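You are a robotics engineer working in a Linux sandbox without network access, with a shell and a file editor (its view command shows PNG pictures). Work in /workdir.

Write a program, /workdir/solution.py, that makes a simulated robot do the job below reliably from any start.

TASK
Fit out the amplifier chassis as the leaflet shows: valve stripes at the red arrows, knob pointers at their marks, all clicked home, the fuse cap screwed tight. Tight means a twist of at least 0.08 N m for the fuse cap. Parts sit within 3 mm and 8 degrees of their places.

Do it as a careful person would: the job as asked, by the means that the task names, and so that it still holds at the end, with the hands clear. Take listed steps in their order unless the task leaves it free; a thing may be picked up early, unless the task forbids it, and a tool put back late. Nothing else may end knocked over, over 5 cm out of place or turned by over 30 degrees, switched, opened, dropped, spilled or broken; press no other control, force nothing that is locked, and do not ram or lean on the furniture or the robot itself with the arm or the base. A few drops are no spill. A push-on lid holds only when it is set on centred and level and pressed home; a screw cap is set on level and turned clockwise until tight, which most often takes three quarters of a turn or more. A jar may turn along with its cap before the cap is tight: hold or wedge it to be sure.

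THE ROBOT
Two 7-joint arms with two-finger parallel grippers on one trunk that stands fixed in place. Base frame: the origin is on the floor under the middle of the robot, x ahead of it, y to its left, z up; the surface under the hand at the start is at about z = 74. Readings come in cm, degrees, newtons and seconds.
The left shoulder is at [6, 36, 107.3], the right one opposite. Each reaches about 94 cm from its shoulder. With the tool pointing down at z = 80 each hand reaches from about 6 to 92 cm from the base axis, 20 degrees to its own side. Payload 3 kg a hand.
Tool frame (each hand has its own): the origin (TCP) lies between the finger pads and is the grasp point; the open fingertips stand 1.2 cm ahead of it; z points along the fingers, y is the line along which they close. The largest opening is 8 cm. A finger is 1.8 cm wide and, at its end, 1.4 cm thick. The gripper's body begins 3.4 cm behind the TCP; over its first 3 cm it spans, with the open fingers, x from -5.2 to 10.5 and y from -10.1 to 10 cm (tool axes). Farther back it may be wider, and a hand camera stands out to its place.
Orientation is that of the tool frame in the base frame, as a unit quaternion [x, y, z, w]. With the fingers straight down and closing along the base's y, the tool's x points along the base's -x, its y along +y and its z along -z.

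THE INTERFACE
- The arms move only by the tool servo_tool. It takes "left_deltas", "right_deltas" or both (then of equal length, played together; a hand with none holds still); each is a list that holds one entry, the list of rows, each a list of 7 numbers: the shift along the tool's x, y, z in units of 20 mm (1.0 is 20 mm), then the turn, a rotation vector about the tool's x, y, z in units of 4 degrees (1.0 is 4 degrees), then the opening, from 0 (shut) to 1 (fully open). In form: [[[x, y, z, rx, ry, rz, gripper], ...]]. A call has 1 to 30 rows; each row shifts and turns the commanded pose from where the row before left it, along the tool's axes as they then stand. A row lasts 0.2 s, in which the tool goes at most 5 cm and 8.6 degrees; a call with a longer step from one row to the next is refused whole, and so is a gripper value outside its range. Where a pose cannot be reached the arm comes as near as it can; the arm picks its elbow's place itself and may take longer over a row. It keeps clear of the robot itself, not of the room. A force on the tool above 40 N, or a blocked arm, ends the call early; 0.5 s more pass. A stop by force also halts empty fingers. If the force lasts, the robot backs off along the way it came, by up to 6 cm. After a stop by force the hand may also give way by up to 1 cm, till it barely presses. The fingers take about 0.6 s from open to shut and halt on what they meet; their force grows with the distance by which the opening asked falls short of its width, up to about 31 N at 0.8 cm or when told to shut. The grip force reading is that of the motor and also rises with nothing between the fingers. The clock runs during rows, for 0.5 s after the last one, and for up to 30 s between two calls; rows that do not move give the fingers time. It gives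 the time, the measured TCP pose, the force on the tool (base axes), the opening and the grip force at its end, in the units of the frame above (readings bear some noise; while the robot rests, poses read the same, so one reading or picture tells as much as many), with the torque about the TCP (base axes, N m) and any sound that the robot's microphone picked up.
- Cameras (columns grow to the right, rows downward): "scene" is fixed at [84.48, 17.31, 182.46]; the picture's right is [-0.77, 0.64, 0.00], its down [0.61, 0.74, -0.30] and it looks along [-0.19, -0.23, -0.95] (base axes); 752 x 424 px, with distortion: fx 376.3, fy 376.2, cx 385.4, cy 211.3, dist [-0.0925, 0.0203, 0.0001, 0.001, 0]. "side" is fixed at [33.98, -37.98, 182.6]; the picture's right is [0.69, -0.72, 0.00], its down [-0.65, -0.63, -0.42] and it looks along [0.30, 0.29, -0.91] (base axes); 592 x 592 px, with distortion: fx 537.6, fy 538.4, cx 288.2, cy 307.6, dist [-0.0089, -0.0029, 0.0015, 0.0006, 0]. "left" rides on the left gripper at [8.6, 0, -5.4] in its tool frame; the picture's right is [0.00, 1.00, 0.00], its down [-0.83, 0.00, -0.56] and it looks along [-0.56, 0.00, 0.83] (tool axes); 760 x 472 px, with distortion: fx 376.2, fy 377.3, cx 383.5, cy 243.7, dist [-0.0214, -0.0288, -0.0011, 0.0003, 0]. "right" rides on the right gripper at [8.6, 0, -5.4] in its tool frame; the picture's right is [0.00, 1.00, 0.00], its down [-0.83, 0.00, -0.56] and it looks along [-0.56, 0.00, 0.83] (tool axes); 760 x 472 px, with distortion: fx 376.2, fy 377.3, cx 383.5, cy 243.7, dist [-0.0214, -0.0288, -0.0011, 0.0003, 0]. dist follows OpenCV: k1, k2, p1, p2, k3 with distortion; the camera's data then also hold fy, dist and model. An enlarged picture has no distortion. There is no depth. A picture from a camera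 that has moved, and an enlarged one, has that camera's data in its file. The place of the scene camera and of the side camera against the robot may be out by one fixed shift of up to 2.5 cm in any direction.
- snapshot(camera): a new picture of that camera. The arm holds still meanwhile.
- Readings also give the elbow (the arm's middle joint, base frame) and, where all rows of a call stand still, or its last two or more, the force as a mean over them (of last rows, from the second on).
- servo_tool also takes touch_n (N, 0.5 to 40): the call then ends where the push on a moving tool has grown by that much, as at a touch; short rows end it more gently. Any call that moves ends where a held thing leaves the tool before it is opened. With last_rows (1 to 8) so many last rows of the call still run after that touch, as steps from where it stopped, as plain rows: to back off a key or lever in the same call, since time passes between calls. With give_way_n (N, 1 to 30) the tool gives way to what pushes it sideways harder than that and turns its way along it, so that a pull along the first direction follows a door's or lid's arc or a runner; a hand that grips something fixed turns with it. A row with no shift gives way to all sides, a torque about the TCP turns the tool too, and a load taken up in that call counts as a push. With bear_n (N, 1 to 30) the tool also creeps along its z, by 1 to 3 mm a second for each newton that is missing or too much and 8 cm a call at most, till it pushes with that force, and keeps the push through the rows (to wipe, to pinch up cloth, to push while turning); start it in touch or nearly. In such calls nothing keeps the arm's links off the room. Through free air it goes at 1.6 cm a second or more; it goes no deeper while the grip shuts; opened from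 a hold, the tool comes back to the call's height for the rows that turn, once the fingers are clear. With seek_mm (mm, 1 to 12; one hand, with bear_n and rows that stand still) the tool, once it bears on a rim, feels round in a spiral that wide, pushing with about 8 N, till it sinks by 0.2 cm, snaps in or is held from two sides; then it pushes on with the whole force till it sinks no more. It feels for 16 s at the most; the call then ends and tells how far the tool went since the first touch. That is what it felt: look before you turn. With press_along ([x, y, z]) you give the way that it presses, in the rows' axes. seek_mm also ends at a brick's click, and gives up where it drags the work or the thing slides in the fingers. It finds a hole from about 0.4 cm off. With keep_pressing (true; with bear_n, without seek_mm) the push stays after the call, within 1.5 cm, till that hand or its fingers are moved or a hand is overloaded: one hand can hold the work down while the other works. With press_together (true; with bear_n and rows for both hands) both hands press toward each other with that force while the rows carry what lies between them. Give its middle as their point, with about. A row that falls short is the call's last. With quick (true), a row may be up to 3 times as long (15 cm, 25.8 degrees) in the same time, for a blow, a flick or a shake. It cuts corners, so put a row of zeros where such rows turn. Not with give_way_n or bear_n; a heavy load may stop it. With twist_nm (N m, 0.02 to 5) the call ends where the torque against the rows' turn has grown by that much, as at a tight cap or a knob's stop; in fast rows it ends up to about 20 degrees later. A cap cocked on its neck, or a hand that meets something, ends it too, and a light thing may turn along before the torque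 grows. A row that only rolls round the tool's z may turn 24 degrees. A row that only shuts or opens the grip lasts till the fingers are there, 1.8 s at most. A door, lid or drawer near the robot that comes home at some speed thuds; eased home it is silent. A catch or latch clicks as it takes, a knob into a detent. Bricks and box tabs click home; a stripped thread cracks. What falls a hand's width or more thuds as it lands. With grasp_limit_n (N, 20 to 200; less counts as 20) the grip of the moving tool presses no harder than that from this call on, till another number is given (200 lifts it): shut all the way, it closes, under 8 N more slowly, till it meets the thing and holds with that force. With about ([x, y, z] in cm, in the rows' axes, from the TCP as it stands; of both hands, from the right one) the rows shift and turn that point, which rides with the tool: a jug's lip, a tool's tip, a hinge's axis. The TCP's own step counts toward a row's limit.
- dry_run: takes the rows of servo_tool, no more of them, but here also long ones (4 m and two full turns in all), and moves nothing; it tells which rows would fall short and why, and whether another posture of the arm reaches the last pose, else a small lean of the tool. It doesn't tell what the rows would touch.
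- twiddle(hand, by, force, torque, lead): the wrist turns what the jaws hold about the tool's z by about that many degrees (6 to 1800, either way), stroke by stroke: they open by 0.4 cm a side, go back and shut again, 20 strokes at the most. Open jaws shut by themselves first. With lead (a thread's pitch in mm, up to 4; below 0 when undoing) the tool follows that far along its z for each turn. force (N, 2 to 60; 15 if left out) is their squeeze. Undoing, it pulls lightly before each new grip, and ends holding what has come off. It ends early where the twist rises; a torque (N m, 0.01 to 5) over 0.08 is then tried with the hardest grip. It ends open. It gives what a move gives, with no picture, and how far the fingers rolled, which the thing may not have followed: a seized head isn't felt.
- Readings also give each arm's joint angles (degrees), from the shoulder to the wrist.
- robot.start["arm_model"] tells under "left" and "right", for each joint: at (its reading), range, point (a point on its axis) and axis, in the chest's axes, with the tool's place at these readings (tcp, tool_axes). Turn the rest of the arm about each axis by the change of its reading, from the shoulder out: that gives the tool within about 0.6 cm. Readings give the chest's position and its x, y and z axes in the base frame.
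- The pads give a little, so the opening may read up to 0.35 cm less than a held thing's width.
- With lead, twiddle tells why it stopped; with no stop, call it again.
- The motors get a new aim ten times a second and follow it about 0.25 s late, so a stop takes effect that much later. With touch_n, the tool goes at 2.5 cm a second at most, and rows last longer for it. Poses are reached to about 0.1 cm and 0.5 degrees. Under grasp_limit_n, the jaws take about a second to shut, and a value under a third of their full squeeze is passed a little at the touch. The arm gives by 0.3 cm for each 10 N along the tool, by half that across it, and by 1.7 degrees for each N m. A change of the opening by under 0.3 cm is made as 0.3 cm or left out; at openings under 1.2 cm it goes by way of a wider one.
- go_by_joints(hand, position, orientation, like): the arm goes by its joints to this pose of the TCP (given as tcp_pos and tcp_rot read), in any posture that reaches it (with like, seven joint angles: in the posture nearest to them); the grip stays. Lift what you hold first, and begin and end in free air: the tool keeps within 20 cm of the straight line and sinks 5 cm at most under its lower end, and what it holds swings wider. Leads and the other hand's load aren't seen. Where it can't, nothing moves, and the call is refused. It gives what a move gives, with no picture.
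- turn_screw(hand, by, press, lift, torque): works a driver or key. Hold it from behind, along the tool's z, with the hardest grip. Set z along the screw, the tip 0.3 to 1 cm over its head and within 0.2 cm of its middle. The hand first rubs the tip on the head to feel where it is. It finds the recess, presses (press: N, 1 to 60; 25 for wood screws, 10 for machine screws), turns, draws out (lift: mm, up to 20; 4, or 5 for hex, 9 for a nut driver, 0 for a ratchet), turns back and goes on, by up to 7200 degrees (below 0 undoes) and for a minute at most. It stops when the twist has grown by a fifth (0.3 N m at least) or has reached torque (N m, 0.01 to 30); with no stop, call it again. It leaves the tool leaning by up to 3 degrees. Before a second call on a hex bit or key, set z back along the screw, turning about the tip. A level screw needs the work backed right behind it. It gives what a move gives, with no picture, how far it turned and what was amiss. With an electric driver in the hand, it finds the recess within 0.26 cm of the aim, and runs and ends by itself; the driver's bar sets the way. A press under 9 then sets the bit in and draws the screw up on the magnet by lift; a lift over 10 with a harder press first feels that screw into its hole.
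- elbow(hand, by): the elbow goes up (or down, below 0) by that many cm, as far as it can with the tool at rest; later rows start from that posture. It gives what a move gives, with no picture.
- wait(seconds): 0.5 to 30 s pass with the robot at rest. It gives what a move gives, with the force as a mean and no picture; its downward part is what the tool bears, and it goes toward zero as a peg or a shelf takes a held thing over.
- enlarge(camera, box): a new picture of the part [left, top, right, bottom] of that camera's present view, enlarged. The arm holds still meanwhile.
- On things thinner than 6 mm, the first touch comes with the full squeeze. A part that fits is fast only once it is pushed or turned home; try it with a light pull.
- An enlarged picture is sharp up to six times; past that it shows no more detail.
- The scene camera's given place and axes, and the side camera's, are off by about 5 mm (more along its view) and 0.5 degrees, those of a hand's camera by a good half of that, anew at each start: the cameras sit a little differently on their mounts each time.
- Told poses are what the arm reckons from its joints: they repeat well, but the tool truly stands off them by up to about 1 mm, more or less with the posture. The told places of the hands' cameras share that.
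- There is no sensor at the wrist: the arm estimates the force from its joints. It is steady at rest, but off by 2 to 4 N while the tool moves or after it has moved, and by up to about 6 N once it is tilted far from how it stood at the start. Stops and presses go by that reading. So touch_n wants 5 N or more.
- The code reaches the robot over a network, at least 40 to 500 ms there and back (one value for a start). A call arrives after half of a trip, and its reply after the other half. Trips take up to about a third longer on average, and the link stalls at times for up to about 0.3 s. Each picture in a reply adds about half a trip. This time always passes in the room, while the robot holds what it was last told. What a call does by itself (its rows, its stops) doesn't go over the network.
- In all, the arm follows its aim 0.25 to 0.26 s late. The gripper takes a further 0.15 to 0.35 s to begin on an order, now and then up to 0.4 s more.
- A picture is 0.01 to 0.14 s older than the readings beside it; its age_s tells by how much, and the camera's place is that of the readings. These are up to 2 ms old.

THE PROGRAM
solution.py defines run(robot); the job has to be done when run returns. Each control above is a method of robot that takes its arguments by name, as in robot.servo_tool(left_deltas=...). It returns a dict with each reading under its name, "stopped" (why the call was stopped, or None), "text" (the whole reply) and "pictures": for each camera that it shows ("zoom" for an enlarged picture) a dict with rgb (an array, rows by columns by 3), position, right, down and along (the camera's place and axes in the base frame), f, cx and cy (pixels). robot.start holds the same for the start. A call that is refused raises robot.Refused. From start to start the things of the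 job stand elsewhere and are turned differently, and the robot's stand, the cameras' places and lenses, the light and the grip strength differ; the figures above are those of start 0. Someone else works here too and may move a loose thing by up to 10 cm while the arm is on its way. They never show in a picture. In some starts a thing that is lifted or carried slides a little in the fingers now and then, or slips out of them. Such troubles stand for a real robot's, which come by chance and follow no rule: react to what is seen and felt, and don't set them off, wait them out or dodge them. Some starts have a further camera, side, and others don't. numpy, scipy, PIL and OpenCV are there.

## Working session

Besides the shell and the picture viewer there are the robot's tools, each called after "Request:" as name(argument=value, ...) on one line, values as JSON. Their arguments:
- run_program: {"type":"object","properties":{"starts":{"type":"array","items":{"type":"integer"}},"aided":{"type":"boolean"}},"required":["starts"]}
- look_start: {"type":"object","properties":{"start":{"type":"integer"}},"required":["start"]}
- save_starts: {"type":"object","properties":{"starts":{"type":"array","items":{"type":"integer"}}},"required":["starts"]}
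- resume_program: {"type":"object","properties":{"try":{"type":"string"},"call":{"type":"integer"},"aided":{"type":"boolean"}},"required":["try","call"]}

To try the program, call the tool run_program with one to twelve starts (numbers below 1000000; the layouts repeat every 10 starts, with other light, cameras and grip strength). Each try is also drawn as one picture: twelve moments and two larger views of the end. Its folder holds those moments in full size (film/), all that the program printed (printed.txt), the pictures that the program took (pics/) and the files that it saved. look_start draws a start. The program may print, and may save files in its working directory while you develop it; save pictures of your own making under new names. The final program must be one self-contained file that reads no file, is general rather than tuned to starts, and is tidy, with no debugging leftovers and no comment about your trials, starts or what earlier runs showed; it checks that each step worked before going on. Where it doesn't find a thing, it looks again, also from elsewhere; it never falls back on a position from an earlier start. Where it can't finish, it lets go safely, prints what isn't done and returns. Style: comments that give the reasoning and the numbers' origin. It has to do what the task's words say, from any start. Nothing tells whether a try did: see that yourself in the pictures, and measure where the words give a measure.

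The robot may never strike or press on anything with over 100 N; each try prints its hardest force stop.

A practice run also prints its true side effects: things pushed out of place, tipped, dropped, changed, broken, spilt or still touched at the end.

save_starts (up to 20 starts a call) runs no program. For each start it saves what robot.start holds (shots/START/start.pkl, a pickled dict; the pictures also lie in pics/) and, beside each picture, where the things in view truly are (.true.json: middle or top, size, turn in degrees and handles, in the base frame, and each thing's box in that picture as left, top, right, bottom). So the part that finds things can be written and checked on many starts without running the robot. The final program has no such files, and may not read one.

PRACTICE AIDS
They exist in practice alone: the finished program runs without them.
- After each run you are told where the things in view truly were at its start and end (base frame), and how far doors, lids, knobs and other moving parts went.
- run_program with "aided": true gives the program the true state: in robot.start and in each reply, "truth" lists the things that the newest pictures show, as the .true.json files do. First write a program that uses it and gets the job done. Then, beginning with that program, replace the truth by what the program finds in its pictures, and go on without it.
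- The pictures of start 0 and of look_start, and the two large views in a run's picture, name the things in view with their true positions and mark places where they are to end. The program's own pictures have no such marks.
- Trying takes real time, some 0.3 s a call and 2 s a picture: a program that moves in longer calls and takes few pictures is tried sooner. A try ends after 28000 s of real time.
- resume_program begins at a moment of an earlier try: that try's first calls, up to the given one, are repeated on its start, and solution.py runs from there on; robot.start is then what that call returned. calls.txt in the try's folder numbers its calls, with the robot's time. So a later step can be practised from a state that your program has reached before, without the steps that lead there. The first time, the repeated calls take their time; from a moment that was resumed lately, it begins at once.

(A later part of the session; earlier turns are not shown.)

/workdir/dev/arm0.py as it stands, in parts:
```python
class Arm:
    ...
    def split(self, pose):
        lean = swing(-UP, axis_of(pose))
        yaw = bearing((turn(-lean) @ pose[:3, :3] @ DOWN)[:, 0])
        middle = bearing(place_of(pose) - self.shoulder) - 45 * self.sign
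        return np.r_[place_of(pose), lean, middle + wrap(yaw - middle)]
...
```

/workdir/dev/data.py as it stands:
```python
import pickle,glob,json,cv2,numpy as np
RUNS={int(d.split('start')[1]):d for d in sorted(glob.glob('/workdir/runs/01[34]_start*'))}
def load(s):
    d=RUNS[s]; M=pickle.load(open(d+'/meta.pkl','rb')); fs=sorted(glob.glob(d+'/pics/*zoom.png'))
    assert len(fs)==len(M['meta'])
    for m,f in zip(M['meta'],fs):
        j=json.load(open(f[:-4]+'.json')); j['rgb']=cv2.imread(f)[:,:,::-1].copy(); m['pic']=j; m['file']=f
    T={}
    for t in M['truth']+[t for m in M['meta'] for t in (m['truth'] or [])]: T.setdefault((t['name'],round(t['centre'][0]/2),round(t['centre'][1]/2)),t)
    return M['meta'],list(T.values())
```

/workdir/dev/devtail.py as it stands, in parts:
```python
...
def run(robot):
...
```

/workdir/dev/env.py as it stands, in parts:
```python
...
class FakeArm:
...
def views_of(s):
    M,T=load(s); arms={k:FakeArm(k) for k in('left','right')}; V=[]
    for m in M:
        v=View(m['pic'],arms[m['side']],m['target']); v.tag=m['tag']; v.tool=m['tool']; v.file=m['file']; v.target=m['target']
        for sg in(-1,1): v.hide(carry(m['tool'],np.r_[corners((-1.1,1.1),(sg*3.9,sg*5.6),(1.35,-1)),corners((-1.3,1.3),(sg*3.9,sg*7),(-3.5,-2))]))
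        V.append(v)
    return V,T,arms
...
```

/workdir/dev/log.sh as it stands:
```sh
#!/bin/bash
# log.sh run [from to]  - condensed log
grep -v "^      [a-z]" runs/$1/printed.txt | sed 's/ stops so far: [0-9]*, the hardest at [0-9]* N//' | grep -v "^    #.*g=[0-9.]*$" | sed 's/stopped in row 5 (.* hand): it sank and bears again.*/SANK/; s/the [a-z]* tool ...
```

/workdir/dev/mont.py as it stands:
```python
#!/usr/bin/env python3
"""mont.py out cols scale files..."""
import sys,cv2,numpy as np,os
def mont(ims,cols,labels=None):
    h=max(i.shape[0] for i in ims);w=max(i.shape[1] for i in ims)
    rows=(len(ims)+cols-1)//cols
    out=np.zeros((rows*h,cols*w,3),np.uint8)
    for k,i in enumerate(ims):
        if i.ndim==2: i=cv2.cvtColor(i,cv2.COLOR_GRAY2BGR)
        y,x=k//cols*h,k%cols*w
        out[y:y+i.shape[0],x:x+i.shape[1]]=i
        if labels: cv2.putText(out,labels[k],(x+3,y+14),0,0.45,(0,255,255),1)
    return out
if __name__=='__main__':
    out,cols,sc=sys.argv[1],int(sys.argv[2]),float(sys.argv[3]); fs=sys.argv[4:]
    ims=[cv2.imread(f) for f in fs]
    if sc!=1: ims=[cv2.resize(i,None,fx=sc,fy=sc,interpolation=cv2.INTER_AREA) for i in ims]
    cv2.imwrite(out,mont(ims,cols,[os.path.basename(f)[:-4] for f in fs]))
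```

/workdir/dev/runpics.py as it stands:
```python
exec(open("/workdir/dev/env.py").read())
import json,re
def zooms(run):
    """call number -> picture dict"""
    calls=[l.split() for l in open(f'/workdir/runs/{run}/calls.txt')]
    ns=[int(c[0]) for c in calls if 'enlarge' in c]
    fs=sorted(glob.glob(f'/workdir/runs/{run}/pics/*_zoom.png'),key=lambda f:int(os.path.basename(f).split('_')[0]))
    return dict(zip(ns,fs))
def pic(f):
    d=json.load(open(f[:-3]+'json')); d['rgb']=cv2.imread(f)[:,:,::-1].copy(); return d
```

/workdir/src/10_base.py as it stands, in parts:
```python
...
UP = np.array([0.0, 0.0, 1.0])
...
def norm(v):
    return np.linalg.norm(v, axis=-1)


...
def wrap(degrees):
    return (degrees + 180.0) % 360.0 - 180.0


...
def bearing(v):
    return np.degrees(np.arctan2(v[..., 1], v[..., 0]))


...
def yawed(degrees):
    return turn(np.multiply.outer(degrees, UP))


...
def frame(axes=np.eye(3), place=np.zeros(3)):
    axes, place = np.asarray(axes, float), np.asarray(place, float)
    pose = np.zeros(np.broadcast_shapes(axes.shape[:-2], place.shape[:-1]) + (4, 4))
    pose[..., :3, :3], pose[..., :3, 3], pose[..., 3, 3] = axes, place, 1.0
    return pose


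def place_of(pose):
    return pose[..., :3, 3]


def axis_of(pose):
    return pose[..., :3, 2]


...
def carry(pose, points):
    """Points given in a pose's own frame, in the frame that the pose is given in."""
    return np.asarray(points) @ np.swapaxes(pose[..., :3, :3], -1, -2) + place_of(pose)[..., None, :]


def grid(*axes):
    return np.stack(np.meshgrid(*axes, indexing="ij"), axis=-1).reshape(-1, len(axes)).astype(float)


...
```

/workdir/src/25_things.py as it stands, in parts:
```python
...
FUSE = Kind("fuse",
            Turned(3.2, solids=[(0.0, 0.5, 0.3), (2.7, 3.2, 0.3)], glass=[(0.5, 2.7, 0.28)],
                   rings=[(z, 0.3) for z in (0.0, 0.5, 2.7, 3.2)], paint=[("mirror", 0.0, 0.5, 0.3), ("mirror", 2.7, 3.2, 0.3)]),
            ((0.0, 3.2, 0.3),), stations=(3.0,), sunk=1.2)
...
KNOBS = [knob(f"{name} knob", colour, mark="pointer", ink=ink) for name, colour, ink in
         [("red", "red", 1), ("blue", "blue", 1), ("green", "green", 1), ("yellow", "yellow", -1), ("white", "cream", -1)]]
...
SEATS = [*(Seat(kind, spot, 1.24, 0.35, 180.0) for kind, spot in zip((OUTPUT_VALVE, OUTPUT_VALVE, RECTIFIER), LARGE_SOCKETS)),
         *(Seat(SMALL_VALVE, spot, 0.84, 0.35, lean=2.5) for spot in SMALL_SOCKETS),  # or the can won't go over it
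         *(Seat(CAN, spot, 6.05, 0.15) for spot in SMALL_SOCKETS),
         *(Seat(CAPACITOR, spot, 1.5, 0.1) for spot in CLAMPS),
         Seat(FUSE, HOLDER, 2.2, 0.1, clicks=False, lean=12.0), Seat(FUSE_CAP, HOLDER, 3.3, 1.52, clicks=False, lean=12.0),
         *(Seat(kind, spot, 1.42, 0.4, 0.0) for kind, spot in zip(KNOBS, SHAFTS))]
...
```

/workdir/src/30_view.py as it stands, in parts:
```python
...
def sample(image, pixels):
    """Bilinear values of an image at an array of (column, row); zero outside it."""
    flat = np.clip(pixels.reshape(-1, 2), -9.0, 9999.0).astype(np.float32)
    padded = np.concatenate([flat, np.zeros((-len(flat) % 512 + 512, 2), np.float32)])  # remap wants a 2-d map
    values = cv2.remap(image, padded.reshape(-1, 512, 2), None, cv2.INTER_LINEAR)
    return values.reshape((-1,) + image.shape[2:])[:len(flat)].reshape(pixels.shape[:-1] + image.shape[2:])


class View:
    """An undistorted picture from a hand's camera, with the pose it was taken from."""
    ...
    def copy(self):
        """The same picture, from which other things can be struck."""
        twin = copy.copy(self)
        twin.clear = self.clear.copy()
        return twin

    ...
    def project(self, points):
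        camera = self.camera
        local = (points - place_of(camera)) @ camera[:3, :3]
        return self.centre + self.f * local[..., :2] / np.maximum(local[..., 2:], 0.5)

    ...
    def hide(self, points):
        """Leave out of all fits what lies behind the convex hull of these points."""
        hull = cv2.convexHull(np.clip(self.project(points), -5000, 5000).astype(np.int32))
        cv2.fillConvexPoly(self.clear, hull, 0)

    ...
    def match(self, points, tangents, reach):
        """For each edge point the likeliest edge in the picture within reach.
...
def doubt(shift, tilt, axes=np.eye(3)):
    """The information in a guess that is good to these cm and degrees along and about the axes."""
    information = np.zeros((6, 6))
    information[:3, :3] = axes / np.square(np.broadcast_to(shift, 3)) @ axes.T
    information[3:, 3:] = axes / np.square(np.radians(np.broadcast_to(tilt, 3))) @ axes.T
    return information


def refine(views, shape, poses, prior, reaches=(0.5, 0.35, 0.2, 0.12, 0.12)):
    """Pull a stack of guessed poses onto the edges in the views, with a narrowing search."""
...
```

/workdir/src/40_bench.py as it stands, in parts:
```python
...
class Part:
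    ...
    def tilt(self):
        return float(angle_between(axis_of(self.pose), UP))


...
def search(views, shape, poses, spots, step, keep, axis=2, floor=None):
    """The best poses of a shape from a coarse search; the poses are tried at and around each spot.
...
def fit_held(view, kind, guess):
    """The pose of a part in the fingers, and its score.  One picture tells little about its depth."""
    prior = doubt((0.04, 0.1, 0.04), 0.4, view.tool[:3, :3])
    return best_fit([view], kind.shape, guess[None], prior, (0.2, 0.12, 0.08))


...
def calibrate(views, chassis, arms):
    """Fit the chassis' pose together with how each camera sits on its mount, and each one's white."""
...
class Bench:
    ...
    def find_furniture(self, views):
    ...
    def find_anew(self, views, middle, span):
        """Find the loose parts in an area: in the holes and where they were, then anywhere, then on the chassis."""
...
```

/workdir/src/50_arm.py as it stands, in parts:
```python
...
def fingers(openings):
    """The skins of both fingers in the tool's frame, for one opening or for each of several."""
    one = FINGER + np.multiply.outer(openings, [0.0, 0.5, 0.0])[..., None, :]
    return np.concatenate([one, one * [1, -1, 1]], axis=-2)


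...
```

```bash
cd /workdir && cat > dev/t.py <<'EOF'
exec(open("/workdir/dev/env.py").read())
import pickle,cProfile,pstats,resource
cv2.setNumThreads(1)
np.set_printoptions(precision=1,suppress=True,linewidth=200)
def one(s):
    t0=time.process_time()
    V,T,arms=views_of(s); C=np.array([t['centre'] for t in T if 'chassis' in t['name']][0]); C[2]=79.3
    ch=calibrate([v for v in V if v.tag=='cal'],frame(place=C),list(arms.values()))
    B=Bench(ch); S=[v for v in V if v.tag=='survey']
    B.find_furniture(S+[v for v in V if v.tag=='wide']); t1=time.process_time()
    B.find_anew(S,place_of(ch)+[-4,0,0],(27,55)); F=B.parts
    print('start',s,round(t1-t0),round(time.process_time()-t1),len(F),len(B.holders),'MB',resource.getrusage(0).ru_maxrss//1024)
    for p in F:
        t=min(T,key=lambda t:norm(p.place-t['centre'])); ok=norm(p.place-t["centre"])<0.25 and abs(p.tilt-t['tilt'])<8 and t['name'][:3] in (p.kind.name[:3],'gla')
        if (not ok and (p.tilt>1 or p.kind.name[:4] not in ("yell","whit","fuse") or p.kind is FUSE)): print('  ',p.kind.name.ljust(17),p.place-C,round(p.tilt),round(float(bearing(axis_of(p.pose)))),*((t['name'],t['tilt'],p.place-t['centre']) if norm(p.place-t['centre'])<1.5 else ()))
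    W=[q.kind for q in SEATS]; [W.remove(p.kind) for p in F]
    if W: print('   missing',[k.name for k in W])
for s in map(int,sys.argv[1:]):
    if DEBUG: cProfile.run('one(s)','/tmp/p'); pstats.Stats('/tmp/p').sort_stats('cumtime').print_stats(45)
    else: one(s)
EOF
export OMP_NUM_THREADS=1; DEBUG=1 python3 dev/t.py 3 | sed 's/.workdir.src.//; s/.nix.store[^ ]*site-packages//' | cut -c1-130
```

```text
start 3 12 52 18 3 MB 441
Sun Dec 27 07:22:41 2026    /tmp/p

         15550334 function calls (15550154 primitive calls) in 64.273 seconds

   Ordered by: cumulative time
   List reduced from 501 to 45 due to restriction <45>

   ncalls  tottime  percall  cumtime  percall filename:lineno(function)
        1    0.000    0.000   64.273   64.273 {built-in method builtins.exec}
        1    0.005    0.005   64.273   64.273 <string>:1(<module>)
        1    0.001    0.001   64.268   64.268 /workdir/dev/t.py:5(one)
        1    0.000    0.000   52.143   52.143 40_bench.py:359(find_anew)
        2    0.002    0.001   51.112   25.556 40_bench.py:384(find_parts)
       20    0.107    0.005   42.975    2.149 40_bench.py:55(search)
     1039    0.514    0.000   41.638    0.040 30_view.py:192(sweep)
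    16432   15.972    0.001   28.726    0.002 30_view.py:100(lookup)
     1242    0.216    0.000   13.845    0.011 30_view.py:170(refine)
    15079    0.459    0.000   12.833    0.001 30_view.py:87(outline)
     6301    0.473    0.000   12.826    0.002 30_view.py:143(pulls)
       85    0.001    0.000   11.987    0.141 40_bench.py:74(best_fit)
    12343    1.286    0.000   11.001    0.001 20_shapes.py:98(edges)
       33    0.004    0.000   10.792    0.327 40_bench.py:81(polish)
        1    0.005    0.005   10.464   10.464 40_bench.py:221(find_furniture)
     7425    2.660    0.000    7.905    0.001 30_view.py:122(match)
      277    0.093    0.000    7.881    0.028 30_view.py:208(agreement)
    19421    1.987    0.000    5.928    0.000 20_shapes.py:85(_in_sight)
    16432    0.315    0.000    4.600    0.000 /scipy/sparse/_compressed.py:30(__init__)
     8778    0.128    0.000    4.041    0.000 30_view.py:94(coat)
   358629    3.751    0.000    3.751    0.000 {method 'reduce' of 'numpy.ufunc' objects}
    98892    3.145    0.000    3.369    0.000 30_view.py:69(project)
   103233    0.141    0.000    2.947    0.000 10_base.py:23(norm)
     7078    0.166    0.000    2.806    0.000 20_shapes.py:120(patches)
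   103233    1.213    0.000    2.792    0.000 /numpy/linalg/_linalg.py:2623(norm)
    47664    0.893    0.000    2.759    0.000 10_base.py:31(dot)
    49296    1.578    0.000    2.561    0.000 30_view.py:107(<genexpr>)
    19421    0.305    0.000    2.555    0.000 20_shapes.py:80(_facing)
    16432    0.212    0.000    2.550    0.000 /scipy/sparse/_coo.py:30(__init__)
        3    0.007    0.002    2.501    0.834 40_bench.py:402(claim)
    15590    0.202    0.000    2.077    0.000 30_view.py:7(sample)
    32868    1.954    0.000    1.954    0.000 {method 'take' of 'numpy.ndarray' objects}
        1    0.001    0.001    1.886    1.886 40_bench.py:250(find_holders)
    47665    0.097    0.000    1.858    0.000 /numpy/_core/fromnumeric.py:2338(sum)
    32864    0.044    0.000    1.854    0.000 /scipy/sparse/_base.py:904(__matmul__)
    47671    0.105    0.000    1.752    0.000 /numpy/_core/fromnumeric.py:69(_wrapreduction)
        6    0.091    0.015    1.603    0.267 40_bench.py:204(plan_view)
    32864    0.080    0.000    1.586    0.000 /scipy/sparse/_base.py:773(_matmul_dispatch)
    15590    1.579    0.000    1.579    0.000 {remap}
        1    0.001    0.001    1.560    1.560 <string>:7(views_of)
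   226192    0.166    0.000    1.493    0.000 /numpy/_core/fromnumeric.py:51(_wrapfunc)
    49296    0.121    0.000    1.462    0.000 /scipy/sparse/_base.py:1532(_get_index_dtype)
    30616    0.174    0.000    1.460    0.000 /scipy/sparse/_compressed.py:399(_matmul_multivector)
     7641    0.044    0.000    1.393    0.000 30_view.py:74(shows)
    68053    1.159    0.000    1.369    0.000 10_base.py:89(carry)
```

```bash
cd /workdir && sed -n 850,855p runs/016_start13/calls.txt | cut -c1-200; cat >> dev/runpics.py <<'EOF'
import pickle
def run_arms(run):
    A={}
    for f in sorted(glob.glob(f'/workdir/runs/{run}/k*.pkl')):
        d=pickle.load(open(f,'rb'))
        if d['side'] not in A: a=A[d['side']]=FakeArm(d['side']); a.mount,a.white,a.load=d['mount'],d['white'],None; a.lens=np.linalg.inv(d['tool'])@d['told']
    return A
def run_view(run,n,target,cache={}):
    if run not in cache: cache[run]=zooms(run),run_arms(run),{int(l.split()[0]):l for l in open(f'/workdir/runs/{run}/calls.txt')}
    Z,A,C=cache[run]; arm=A['left' if 'left' in C[n] else 'right']; v=View(pic(Z[n]),arm,np.asarray(target,float)); return v
EOF
cat > dev/ptr.py <<'EOF'
exec(open('/workdir/dev/runpics.py').read())
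np.set_printoptions(precision=2,suppress=True,linewidth=200)
run='016_start13'; Z=zooms(run); ims=[]; L=[]
KN={k.name.split()[0]:k for k in KNOBS}
for l in open(f'/workdir/runs/{run}/printed.txt'):
    m=re.match(r'  study #(\d+)-(\d+) (\w+) knob views.*?\[([^]]*)\] tilt.*?spin (\S+) marked True',l)
    if not m: continue
    t=re.search(r'yaw (\S+)',l); k=KN[m[3]]; P=frame(yawed(float(m[5])),np.array(m[4].split(),float)); out=[]
    for n in [n for n in Z if int(m[1])<=n<=int(m[2])][-2:]:
        v=run_view(run,n,place_of(P)); own=refine([v],k.shape,P[None],doubt(0.1,0.5),(0.25,0.15,0.1))[0]
        ink = np.log(v.rgb.min(2) + np.float32(20)) if k.ink > 0 else -np.log(v.rgb.max(2) + np.float32(20))
        al,ac=np.linspace(0.25,0.9,8),np.linspace(-0.3,0.3,41)
        val=sample(ink,v.project(carry(own,grid(al,ac,[k.length/2])))).reshape(8,-1)
        w=np.clip(val-(val.max(1,keepdims=True)+np.median(val,1,keepdims=True))/2,0,None); c=w@ac/(w.sum(1)+1e-9); f=np.polyfit(al,c,1)
        out.append(f'{wrap(bearing(own[:3,0])+np.degrees(f[0])):.1f} (off {f[1]:.2f} res {np.std(c-np.polyval(f,al)):.3f} con {(val.max(1)-np.median(val,1)).min():.2f})')
        g=grid(np.linspace(-1.3,1.3,130),np.linspace(-1.3,1.3,130),[k.length/2]); ims.append(sample(v.rgb,v.project(carry(own,g))).reshape(130,130,3)[:,:,::-1].copy()); L.append(str(n))
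    print(m[1],m[3],'old',m[5],'truth',t and wrap(float(t[1])+90),*out)
cv2.imwrite('/workdir/pics/a.png',mont(ims,11,L))
EOF
python3 dev/ptr.py
```

```text
850 2568.2 s servo_tool
851 2569.9 s servo_tool
852 2570.2 s enlarge
853 2576.7 s servo_tool
854 2577.1 s enlarge
855 2584.7 s servo_tool
734 red old -106.8 truth -109.0 -109.2 (off 0.01 res 0.001 con 1.23) -108.9 (off 0.04 res 0.001 con 1.22)
752 red old -3.3 truth -6.0 -5.9 (off 0.03 res 0.002 con 1.22) -5.3 (off 0.03 res 0.001 con 0.82)
755 blue old -24.3 truth -25.0 -24.7 (off 0.04 res 0.001 con 0.74) -24.6 (off 0.02 res 0.001 con 0.89)
832 blue old -122.2 truth -122.0 -121.8 (off -0.03 res 0.001 con 0.79) -122.1 (off 0.01 res 0.000 con 0.99)
852 blue old 11.3 truth 6.0 38.1 (off -0.09 res 0.059 con 0.12) 6.1 (off 0.06 res 0.001 con 1.10)
864 blue old 10.9 truth 6.0 16.7 (off -0.27 res 0.030 con 0.02) 6.1 (off 0.06 res 0.001 con 1.08)
876 blue old 6.7 truth 3.0 -2.9 (off -0.08 res 0.066 con 0.01) 2.8 (off 0.05 res 0.001 con 1.11)
888 blue old 7.6 truth 3.0 17.8 (off -0.30 res 0.007 con 0.06) 2.7 (off 0.06 res 0.001 con 1.09)
900 blue old 0.9 truth -4.0 -5.2 (off -0.13 res 0.072 con 0.20) -3.6 (off 0.07 res 0.001 con 1.06)
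902 green old -15.5 truth -17.0 -17.0 (off 0.02 res 0.001 con 0.91) -16.6 (off 0.07 res 0.001 con 0.84)
979 green old 34.7 truth 36.0 36.0 (off -0.02 res 0.001 con 0.93) 35.5 (off 0.04 res 0.001 con 0.81)
997 green old -2.7 truth 1.0 0.6 (off -0.01 res 0.005 con 0.37) 0.9 (off -0.01 res 0.002 con 0.92)
999 yellow old -176.1 truth None -177.0 (off -0.00 res 0.002 con 1.18) -176.6 (off 0.03 res 0.002 con 1.18)
1020 yellow old -8.2 truth None -9.8 (off -0.01 res 0.002 con 1.14) -9.3 (off 0.04 res 0.002 con 1.19)
1035 yellow old -2.6 truth None -0.2 (off -0.01 res 0.003 con 1.19) -0.6 (off -0.01 res 0.001 con 1.04)
1037 white old -111.3 truth None -112.9 (off -0.03 res 0.001 con 1.22) -113.1 (off 0.01 res 0.001 con 1.25)
1056 white old -3.2 truth None -0.4 (off -0.03 res 0.003 con 1.17) -0.2 (off -0.02 res 0.001 con 1.14)
1058 red old -7.3 truth -6.0 -5.4 (off -0.02 res 0.001 con 1.23) -5.4 (off -0.00 res 0.001 con 0.83)
1070 blue old -4.5 truth -4.0 -3.8 (off 0.01 res 0.001 con 0.88) -3.6 (off 0.03 res 0.001 con 0.87)
1079 green old -0.4 truth 1.0 1.0 (off 0.02 res 0.001 con 0.80) 1.4 (off 0.01 res 0.001 con 0.89)
1095 yellow old -0.5 truth None -0.5 (off 0.04 res 0.001 con 1.20) -0.7 (off -0.04 res 0.001 con 0.99)
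1105 white old 0.8 truth None -0.7 (off -0.01 res 0.001 con 1.30) -0.6 (off 0.04 res 0.004 con 1.26)
```

View /workdir/pics/a.png

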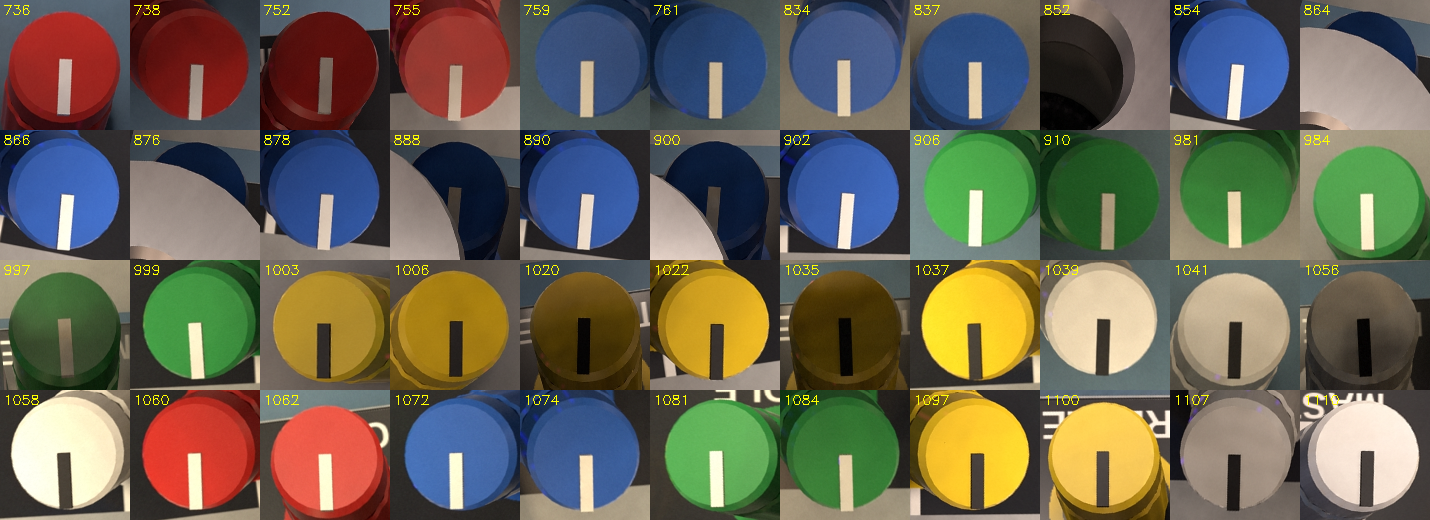

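```bash
cd /workdir && cat >> dev/runpics.py <<'EOF'
def kept(run,name='held'):
    Z=zooms(run)
    for f in sorted(glob.glob(f'/workdir/runs/{run}/k*_{name}.pkl')):
        d=pickle.load(open(f,'rb')); a=FakeArm(d['side']); a.mount,a.white,a.tool,a.load=d['mount'],d['white'],d['tool'],None
        v=View(pic(Z[d['n']]),a,place_of(d['guess']))
        for finger in np.split(fingers(d['opening'] + 0.1), 2): v.hide(carry(v.tool, finger * [1.15, 1.0, 1.0] + 0.1 * UP))
        yield d,v,{q.kind.name:q.kind for q in SEATS}[d['kind']]
EOF
cat > dev/ptr2.py <<'EOF'
exec(open('/workdir/dev/runpics.py').read())
np.set_printoptions(precision=2,suppress=True,linewidth=200)
ims=[];L=[]
for d,v,k in kept('016_start13'):
    if k.mark!='pointer': continue
    own,sc=fit_held(v,k,d['guess'])
    ink = np.log(v.rgb.min(2) + np.float32(20)) if k.ink > 0 else -np.log(v.rgb.max(2) + np.float32(20))
    al,ac=np.linspace(0.25,0.9,8),np.linspace(-0.35,0.35,41)
    val=sample(ink,v.project(carry(own,grid(al,ac,[k.length/2])))).reshape(8,-1)
    w=np.clip(val-(val.max(1,keepdims=True)+np.median(val,1,keepdims=True))/2,0,None); c=w@ac/(w.sum(1)+1e-9); f=np.polyfit(al,c,1)
    t=min(d['truth'],key=lambda t:norm(place_of(own)-t['centre']))
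    print(d['n'],k.name,f'thought {bearing(own[:3,0]):.1f} read {wrap(bearing(own[:3,0])+np.degrees(f[0])):.1f} (off {f[1]:.2f} res {np.std(c-np.polyval(f,al)):.3f} con {(val.max(1)-np.median(val,1)).min():.2f})',t['name'],t['yaw']+90)
    g=grid(np.linspace(-1.3,1.3,130),np.linspace(-1.3,1.3,130),[k.length/2]); ims.append(sample(v.rgb,v.project(carry(own,g))).reshape(130,130,3)[:,:,::-1].copy()); L.append(str(d['n']))
cv2.imwrite('/workdir/pics/a.png',mont(ims,11,L))
EOF
python3 dev/ptr2.py;  W=190 dev/log.sh 016_start13 902 975 | grep -v "^ chassis" | head -24
```

```text
747 red knob thought -0.1 read -5.2 (off -0.01 res 0.002 con 1.19) red pointer knob -5.0
769 blue knob thought 0.1 read -5.2 (off 0.02 res 0.026 con 0.34) blue pointer knob 0.0
829 blue knob thought -129.7 read -149.2 (off 0.35 res 0.181 con 0.05) blue pointer knob 237.0
847 blue knob thought -0.3 read 0.2 (off -0.04 res 0.001 con 0.99) blue pointer knob 0.0
918 green knob thought 0.1 read 0.1 (off -0.02 res 0.002 con 0.57) green pointer knob 0.0
976 green knob thought 29.9 read 8.8 (off 0.38 res 0.135 con 0.04) green pointer knob 36.0
992 green knob thought 0.2 read 0.7 (off 0.03 res 0.001 con 0.94) green pointer knob 1.0
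1015 yellow knob thought 0.4 read -7.6 (off -0.00 res 0.001 con 1.27) green pointer knob 1.0
1051 white knob thought -0.2 read -2.0 (off 0.04 res 0.002 con 1.40) glass fuse 4.0
=== 15 green knob #902 t=2702 real=2931
 unwind #906 left [105.7, -49.1, -111.5, 121.1, -46.6, 42.1, -40.1]
 study #902-910 green knob views 2 score 0.91/0.67 [65.45 39.29 75.82] tilt 0.0/-54 spin -15.5 marked True moved [0.06 0.01 0. ] | [65.4, 39.3, 75.7] tilt 0 yaw -107.0
 move #910 left cost 9.2 lean 7/8 w 2.3 op 3.1 from [65.45 39.29 76.42] to [69.27 1.4 81.32] SEAT
 hover #912 score 0.87 shift [0.01 0.04 0. ]
 gripped #915 o=2.18 hold [ 0.02 -0. 0.52]
 held #918 score 0.84 shift [-0. 0. -0.] turn [ 0. -0. -0.] wide 0.93 [-0.28 -0.03 0.17] [ 0.9 -3.4 -0.1] at [69.32 1.36 83.04] | [69.2, 1.3, 82.9] tilt 0 yaw -90.0
 #920 t=2757 l {'touch_n': 33.0} p=[69.57, 1.42, 81.44] F=[2.0, 0.0, 1.9] o=2.16 g=35.9 stopped in row 20 (left hand): the force on the tool passed its limit at 40 N (the readings are from a
 press #920 ok False above 0.19 off [ 0.22 -0.02]
 #923 t=2766 l {'touch_n': 33.0} p=[69.56, 1.41, 81.44] F=[-1.3, 1.8, 7.2] o=2.16 g=36.2 TOUCH
 press #923 ok False above 0.19 off [ 0.09 -0.03]
 #926 t=2775 l {'touch_n': 33.0} p=[69.52, 1.43, 81.41] F=[-0.1, -0.6, 4.3] o=2.16 g=35.8 TOUCH
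 press #926 ok False above 0.16 off [ 0.11 -0.12]
 #930 t=2783 l {'touch_n': 33.0} p=[69.5, 1.44, 81.25] F=[0.8, -0.9, 3.2] o=2.16 g=36.1 stopped in row 15 (left hand): the force on the tool passed its limit at 40 N (the readings are from a
 press #930 ok False above 0.00 off [ 0.21 -0.11]
 #934 t=2793 l {'touch_n': 33.0} p=[69.31, 1.36, 82.13] F=[0.1, 0.8, 4.8] o=2.16 g=35.7 TOUCH
 press #934 ok False above 0.88 off [ 0.08 -0.08]
 press #937 ok False above -0.21 off [0.18 0.07]
 #940 t=2811 l {'touch_n': 33.0} p=[69.47, 1.39, 81.1] F=[-2.9, 3.7, 5.9] o=2.14 g=36.0 TOUCH
 press #940 ok False above -0.15 off [0.06 0.05]
 press #943 ok False above -0.24 off [-0.11 -0.11]
 press #947 ok False above -0.22 off [-0. -0.22]
 #951 t=2841 l {'touch_n': 33.0} p=[69.46, 1.62, 82.08] F=[-2.1, 1.1, 3.5] o=2.14 g=35.9 TOUCH
 press #951 ok False above 0.83 off [ 0.11 -0.06]
```

```bash
cd /workdir && grep -E "^    #(102|275|749|920|923|771|494|674) " runs/016_start13/printed.txt | cut -c1-420; sed -n '100,103p;273,276p;747,750p' runs/016_start13/calls.txt
```

```text
    #102 t=282 l {'touch_n': 33.0} p=[82.25, 11.49, 87.56] F=[-6.1, 4.0, 20.4] o=2.73 g=36.6 heard: snap
    #275 t=766 l {'touch_n': 33.0} p=[74.73, 11.55, 84.16] F=[-7.2, 4.9, 23.3] o=1.93 g=35.7 heard: snap
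    #494 t=1452 r {'touch_n': 33.0} p=[74.94, -0.35, 84.73] F=[4.0, 2.2, 1.4] o=2.65 g=36.2 stopped in row 22 (right hand): the force on the tool changed by as much as was asked; the commanded pose now lies on the row's line, as far along as the tool got
    #674 t=2015 r {'touch_n': 7.0} p=[69.14, -14.53, 82.84] F=[2.4, 1.0, 2.0] o=0.53 g=35.9 stopped in row 10 (right hand): the force on the tool changed by as much as was asked; the commanded pose now lies on the row's line, as far along as the tool got
    #749 t=2289 r {'touch_n': 33.0} p=[69.21, 12.01, 81.1] F=[-13.9, -7.4, 23.9] o=2.18 g=36.1 heard: snap
    #771 t=2353 l {'touch_n': 33.0} p=[69.55, 6.72, 81.43] F=[-1.1, -0.2, 4.5] o=2.16 g=36.1 stopped in row 28 (left hand): the force on the tool changed by as much as was asked; the commanded pose now lies on the row's line, as far along as the tool got
    #920 t=2757 l {'touch_n': 33.0} p=[69.57, 1.42, 81.44] F=[2.0, 0.0, 1.9] o=2.16 g=35.9 stops so far: 1, the hardest at 40 N stopped in row 20 (left hand): the force on the tool passed its limit at 40 N (the readings are from after the stop); the commanded pose is now the measured one
    #923 t=2766 l {'touch_n': 33.0} p=[69.56, 1.41, 81.44] F=[-1.3, 1.8, 7.2] o=2.16 g=36.2 stops so far: 1, the hardest at 40 N stopped in row 26 (left hand): the force on the tool changed by as much as was asked; the commanded pose now lies on the row's line, as far along as the tool got
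100 273.9 s enlarge
101 275.4 s servo_tool
102 281.6 s servo_tool
103 283.7 s servo_tool
273 759.4 s enlarge
274 760.9 s servo_tool
275 766.3 s servo_tool
276 768.5 s servo_tool
747 2281.5 s enlarge
748 2283.0 s servo_tool
749 2289.2 s servo_tool
750 2291.7 s servo_tool
```

```bash
cd /workdir && grep -E "^    #(275|276|277|749|750|751|752|994|995|996) " runs/016_start13/printed.txt | cut -c1-150; grep -E "^    #(49[0-9]|50[0-3]) " runs/016_start13/printed.txt | cut -c1-120
```

```text
    #275 t=766 l {'touch_n': 33.0} p=[74.73, 11.55, 84.16] F=[-7.2, 4.9, 23.3] o=1.93 g=35.7 heard: snap
    #749 t=2289 r {'touch_n': 33.0} p=[69.21, 12.01, 81.1] F=[-13.9, -7.4, 23.9] o=2.18 g=36.1 heard: snap
    #994 t=2946 l {'touch_n': 33.0} p=[69.61, 1.42, 81.08] F=[-4.4, 2.7, 26.3] o=2.23 g=35.9 heard: snap stops so far: 2, the hardest at 40 N
    #995 t=2948 l  p=[69.6, 1.42, 81.07] F=[0.2, -1.2, 2.7] o=3.0 g=0.0 stops so far: 2, the hardest at 40 N
    #996 t=2950 l  p=[69.47, 1.49, 83.2] F=[1.4, -1.1, -1.1] o=3.0 g=0.1 stops so far: 2, the hardest at 40 N
    #492 t=1442 r {'touch_n': 7.0} p=[74.79, -0.55, 88.08] F=[0.4, 0.8, 0.3] o=2.65 g=35.6
    #493 t=1447 r {'touch_n': 7.0} p=[74.89, -0.49, 85.86] F=[-0.7, -0.9, 1.1] o=2.65 g=36.1
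    #494 t=1452 r {'touch_n': 33.0} p=[74.94, -0.35, 84.73] F=[4.0, 2.2, 1.4] o=2.65 g=36.2 stopped in row 22 (right han
    #497 t=1464 r {'touch_n': 7.0} p=[74.94, -0.48, 88.11] F=[2.3, 0.5, 1.5] o=2.65 g=35.8
    #498 t=1469 r {'touch_n': 7.0} p=[75.02, -0.47, 85.87] F=[0.8, 0.2, 1.9] o=2.65 g=35.7
    #499 t=1474 r {'touch_n': 33.0} p=[75.26, -0.44, 85.37] F=[-1.3, -1.1, 30.5] o=2.65 g=36.1
    #502 t=1486 r {'touch_n': 7.0} p=[74.91, -0.37, 88.08] F=[1.5, 0.4, 0.9] o=2.65 g=36.0
    #503 t=1492 r {'touch_n': 7.0} p=[74.9, -0.25, 85.79] F=[0.3, -0.1, 1.2] o=2.65 g=35.6
```

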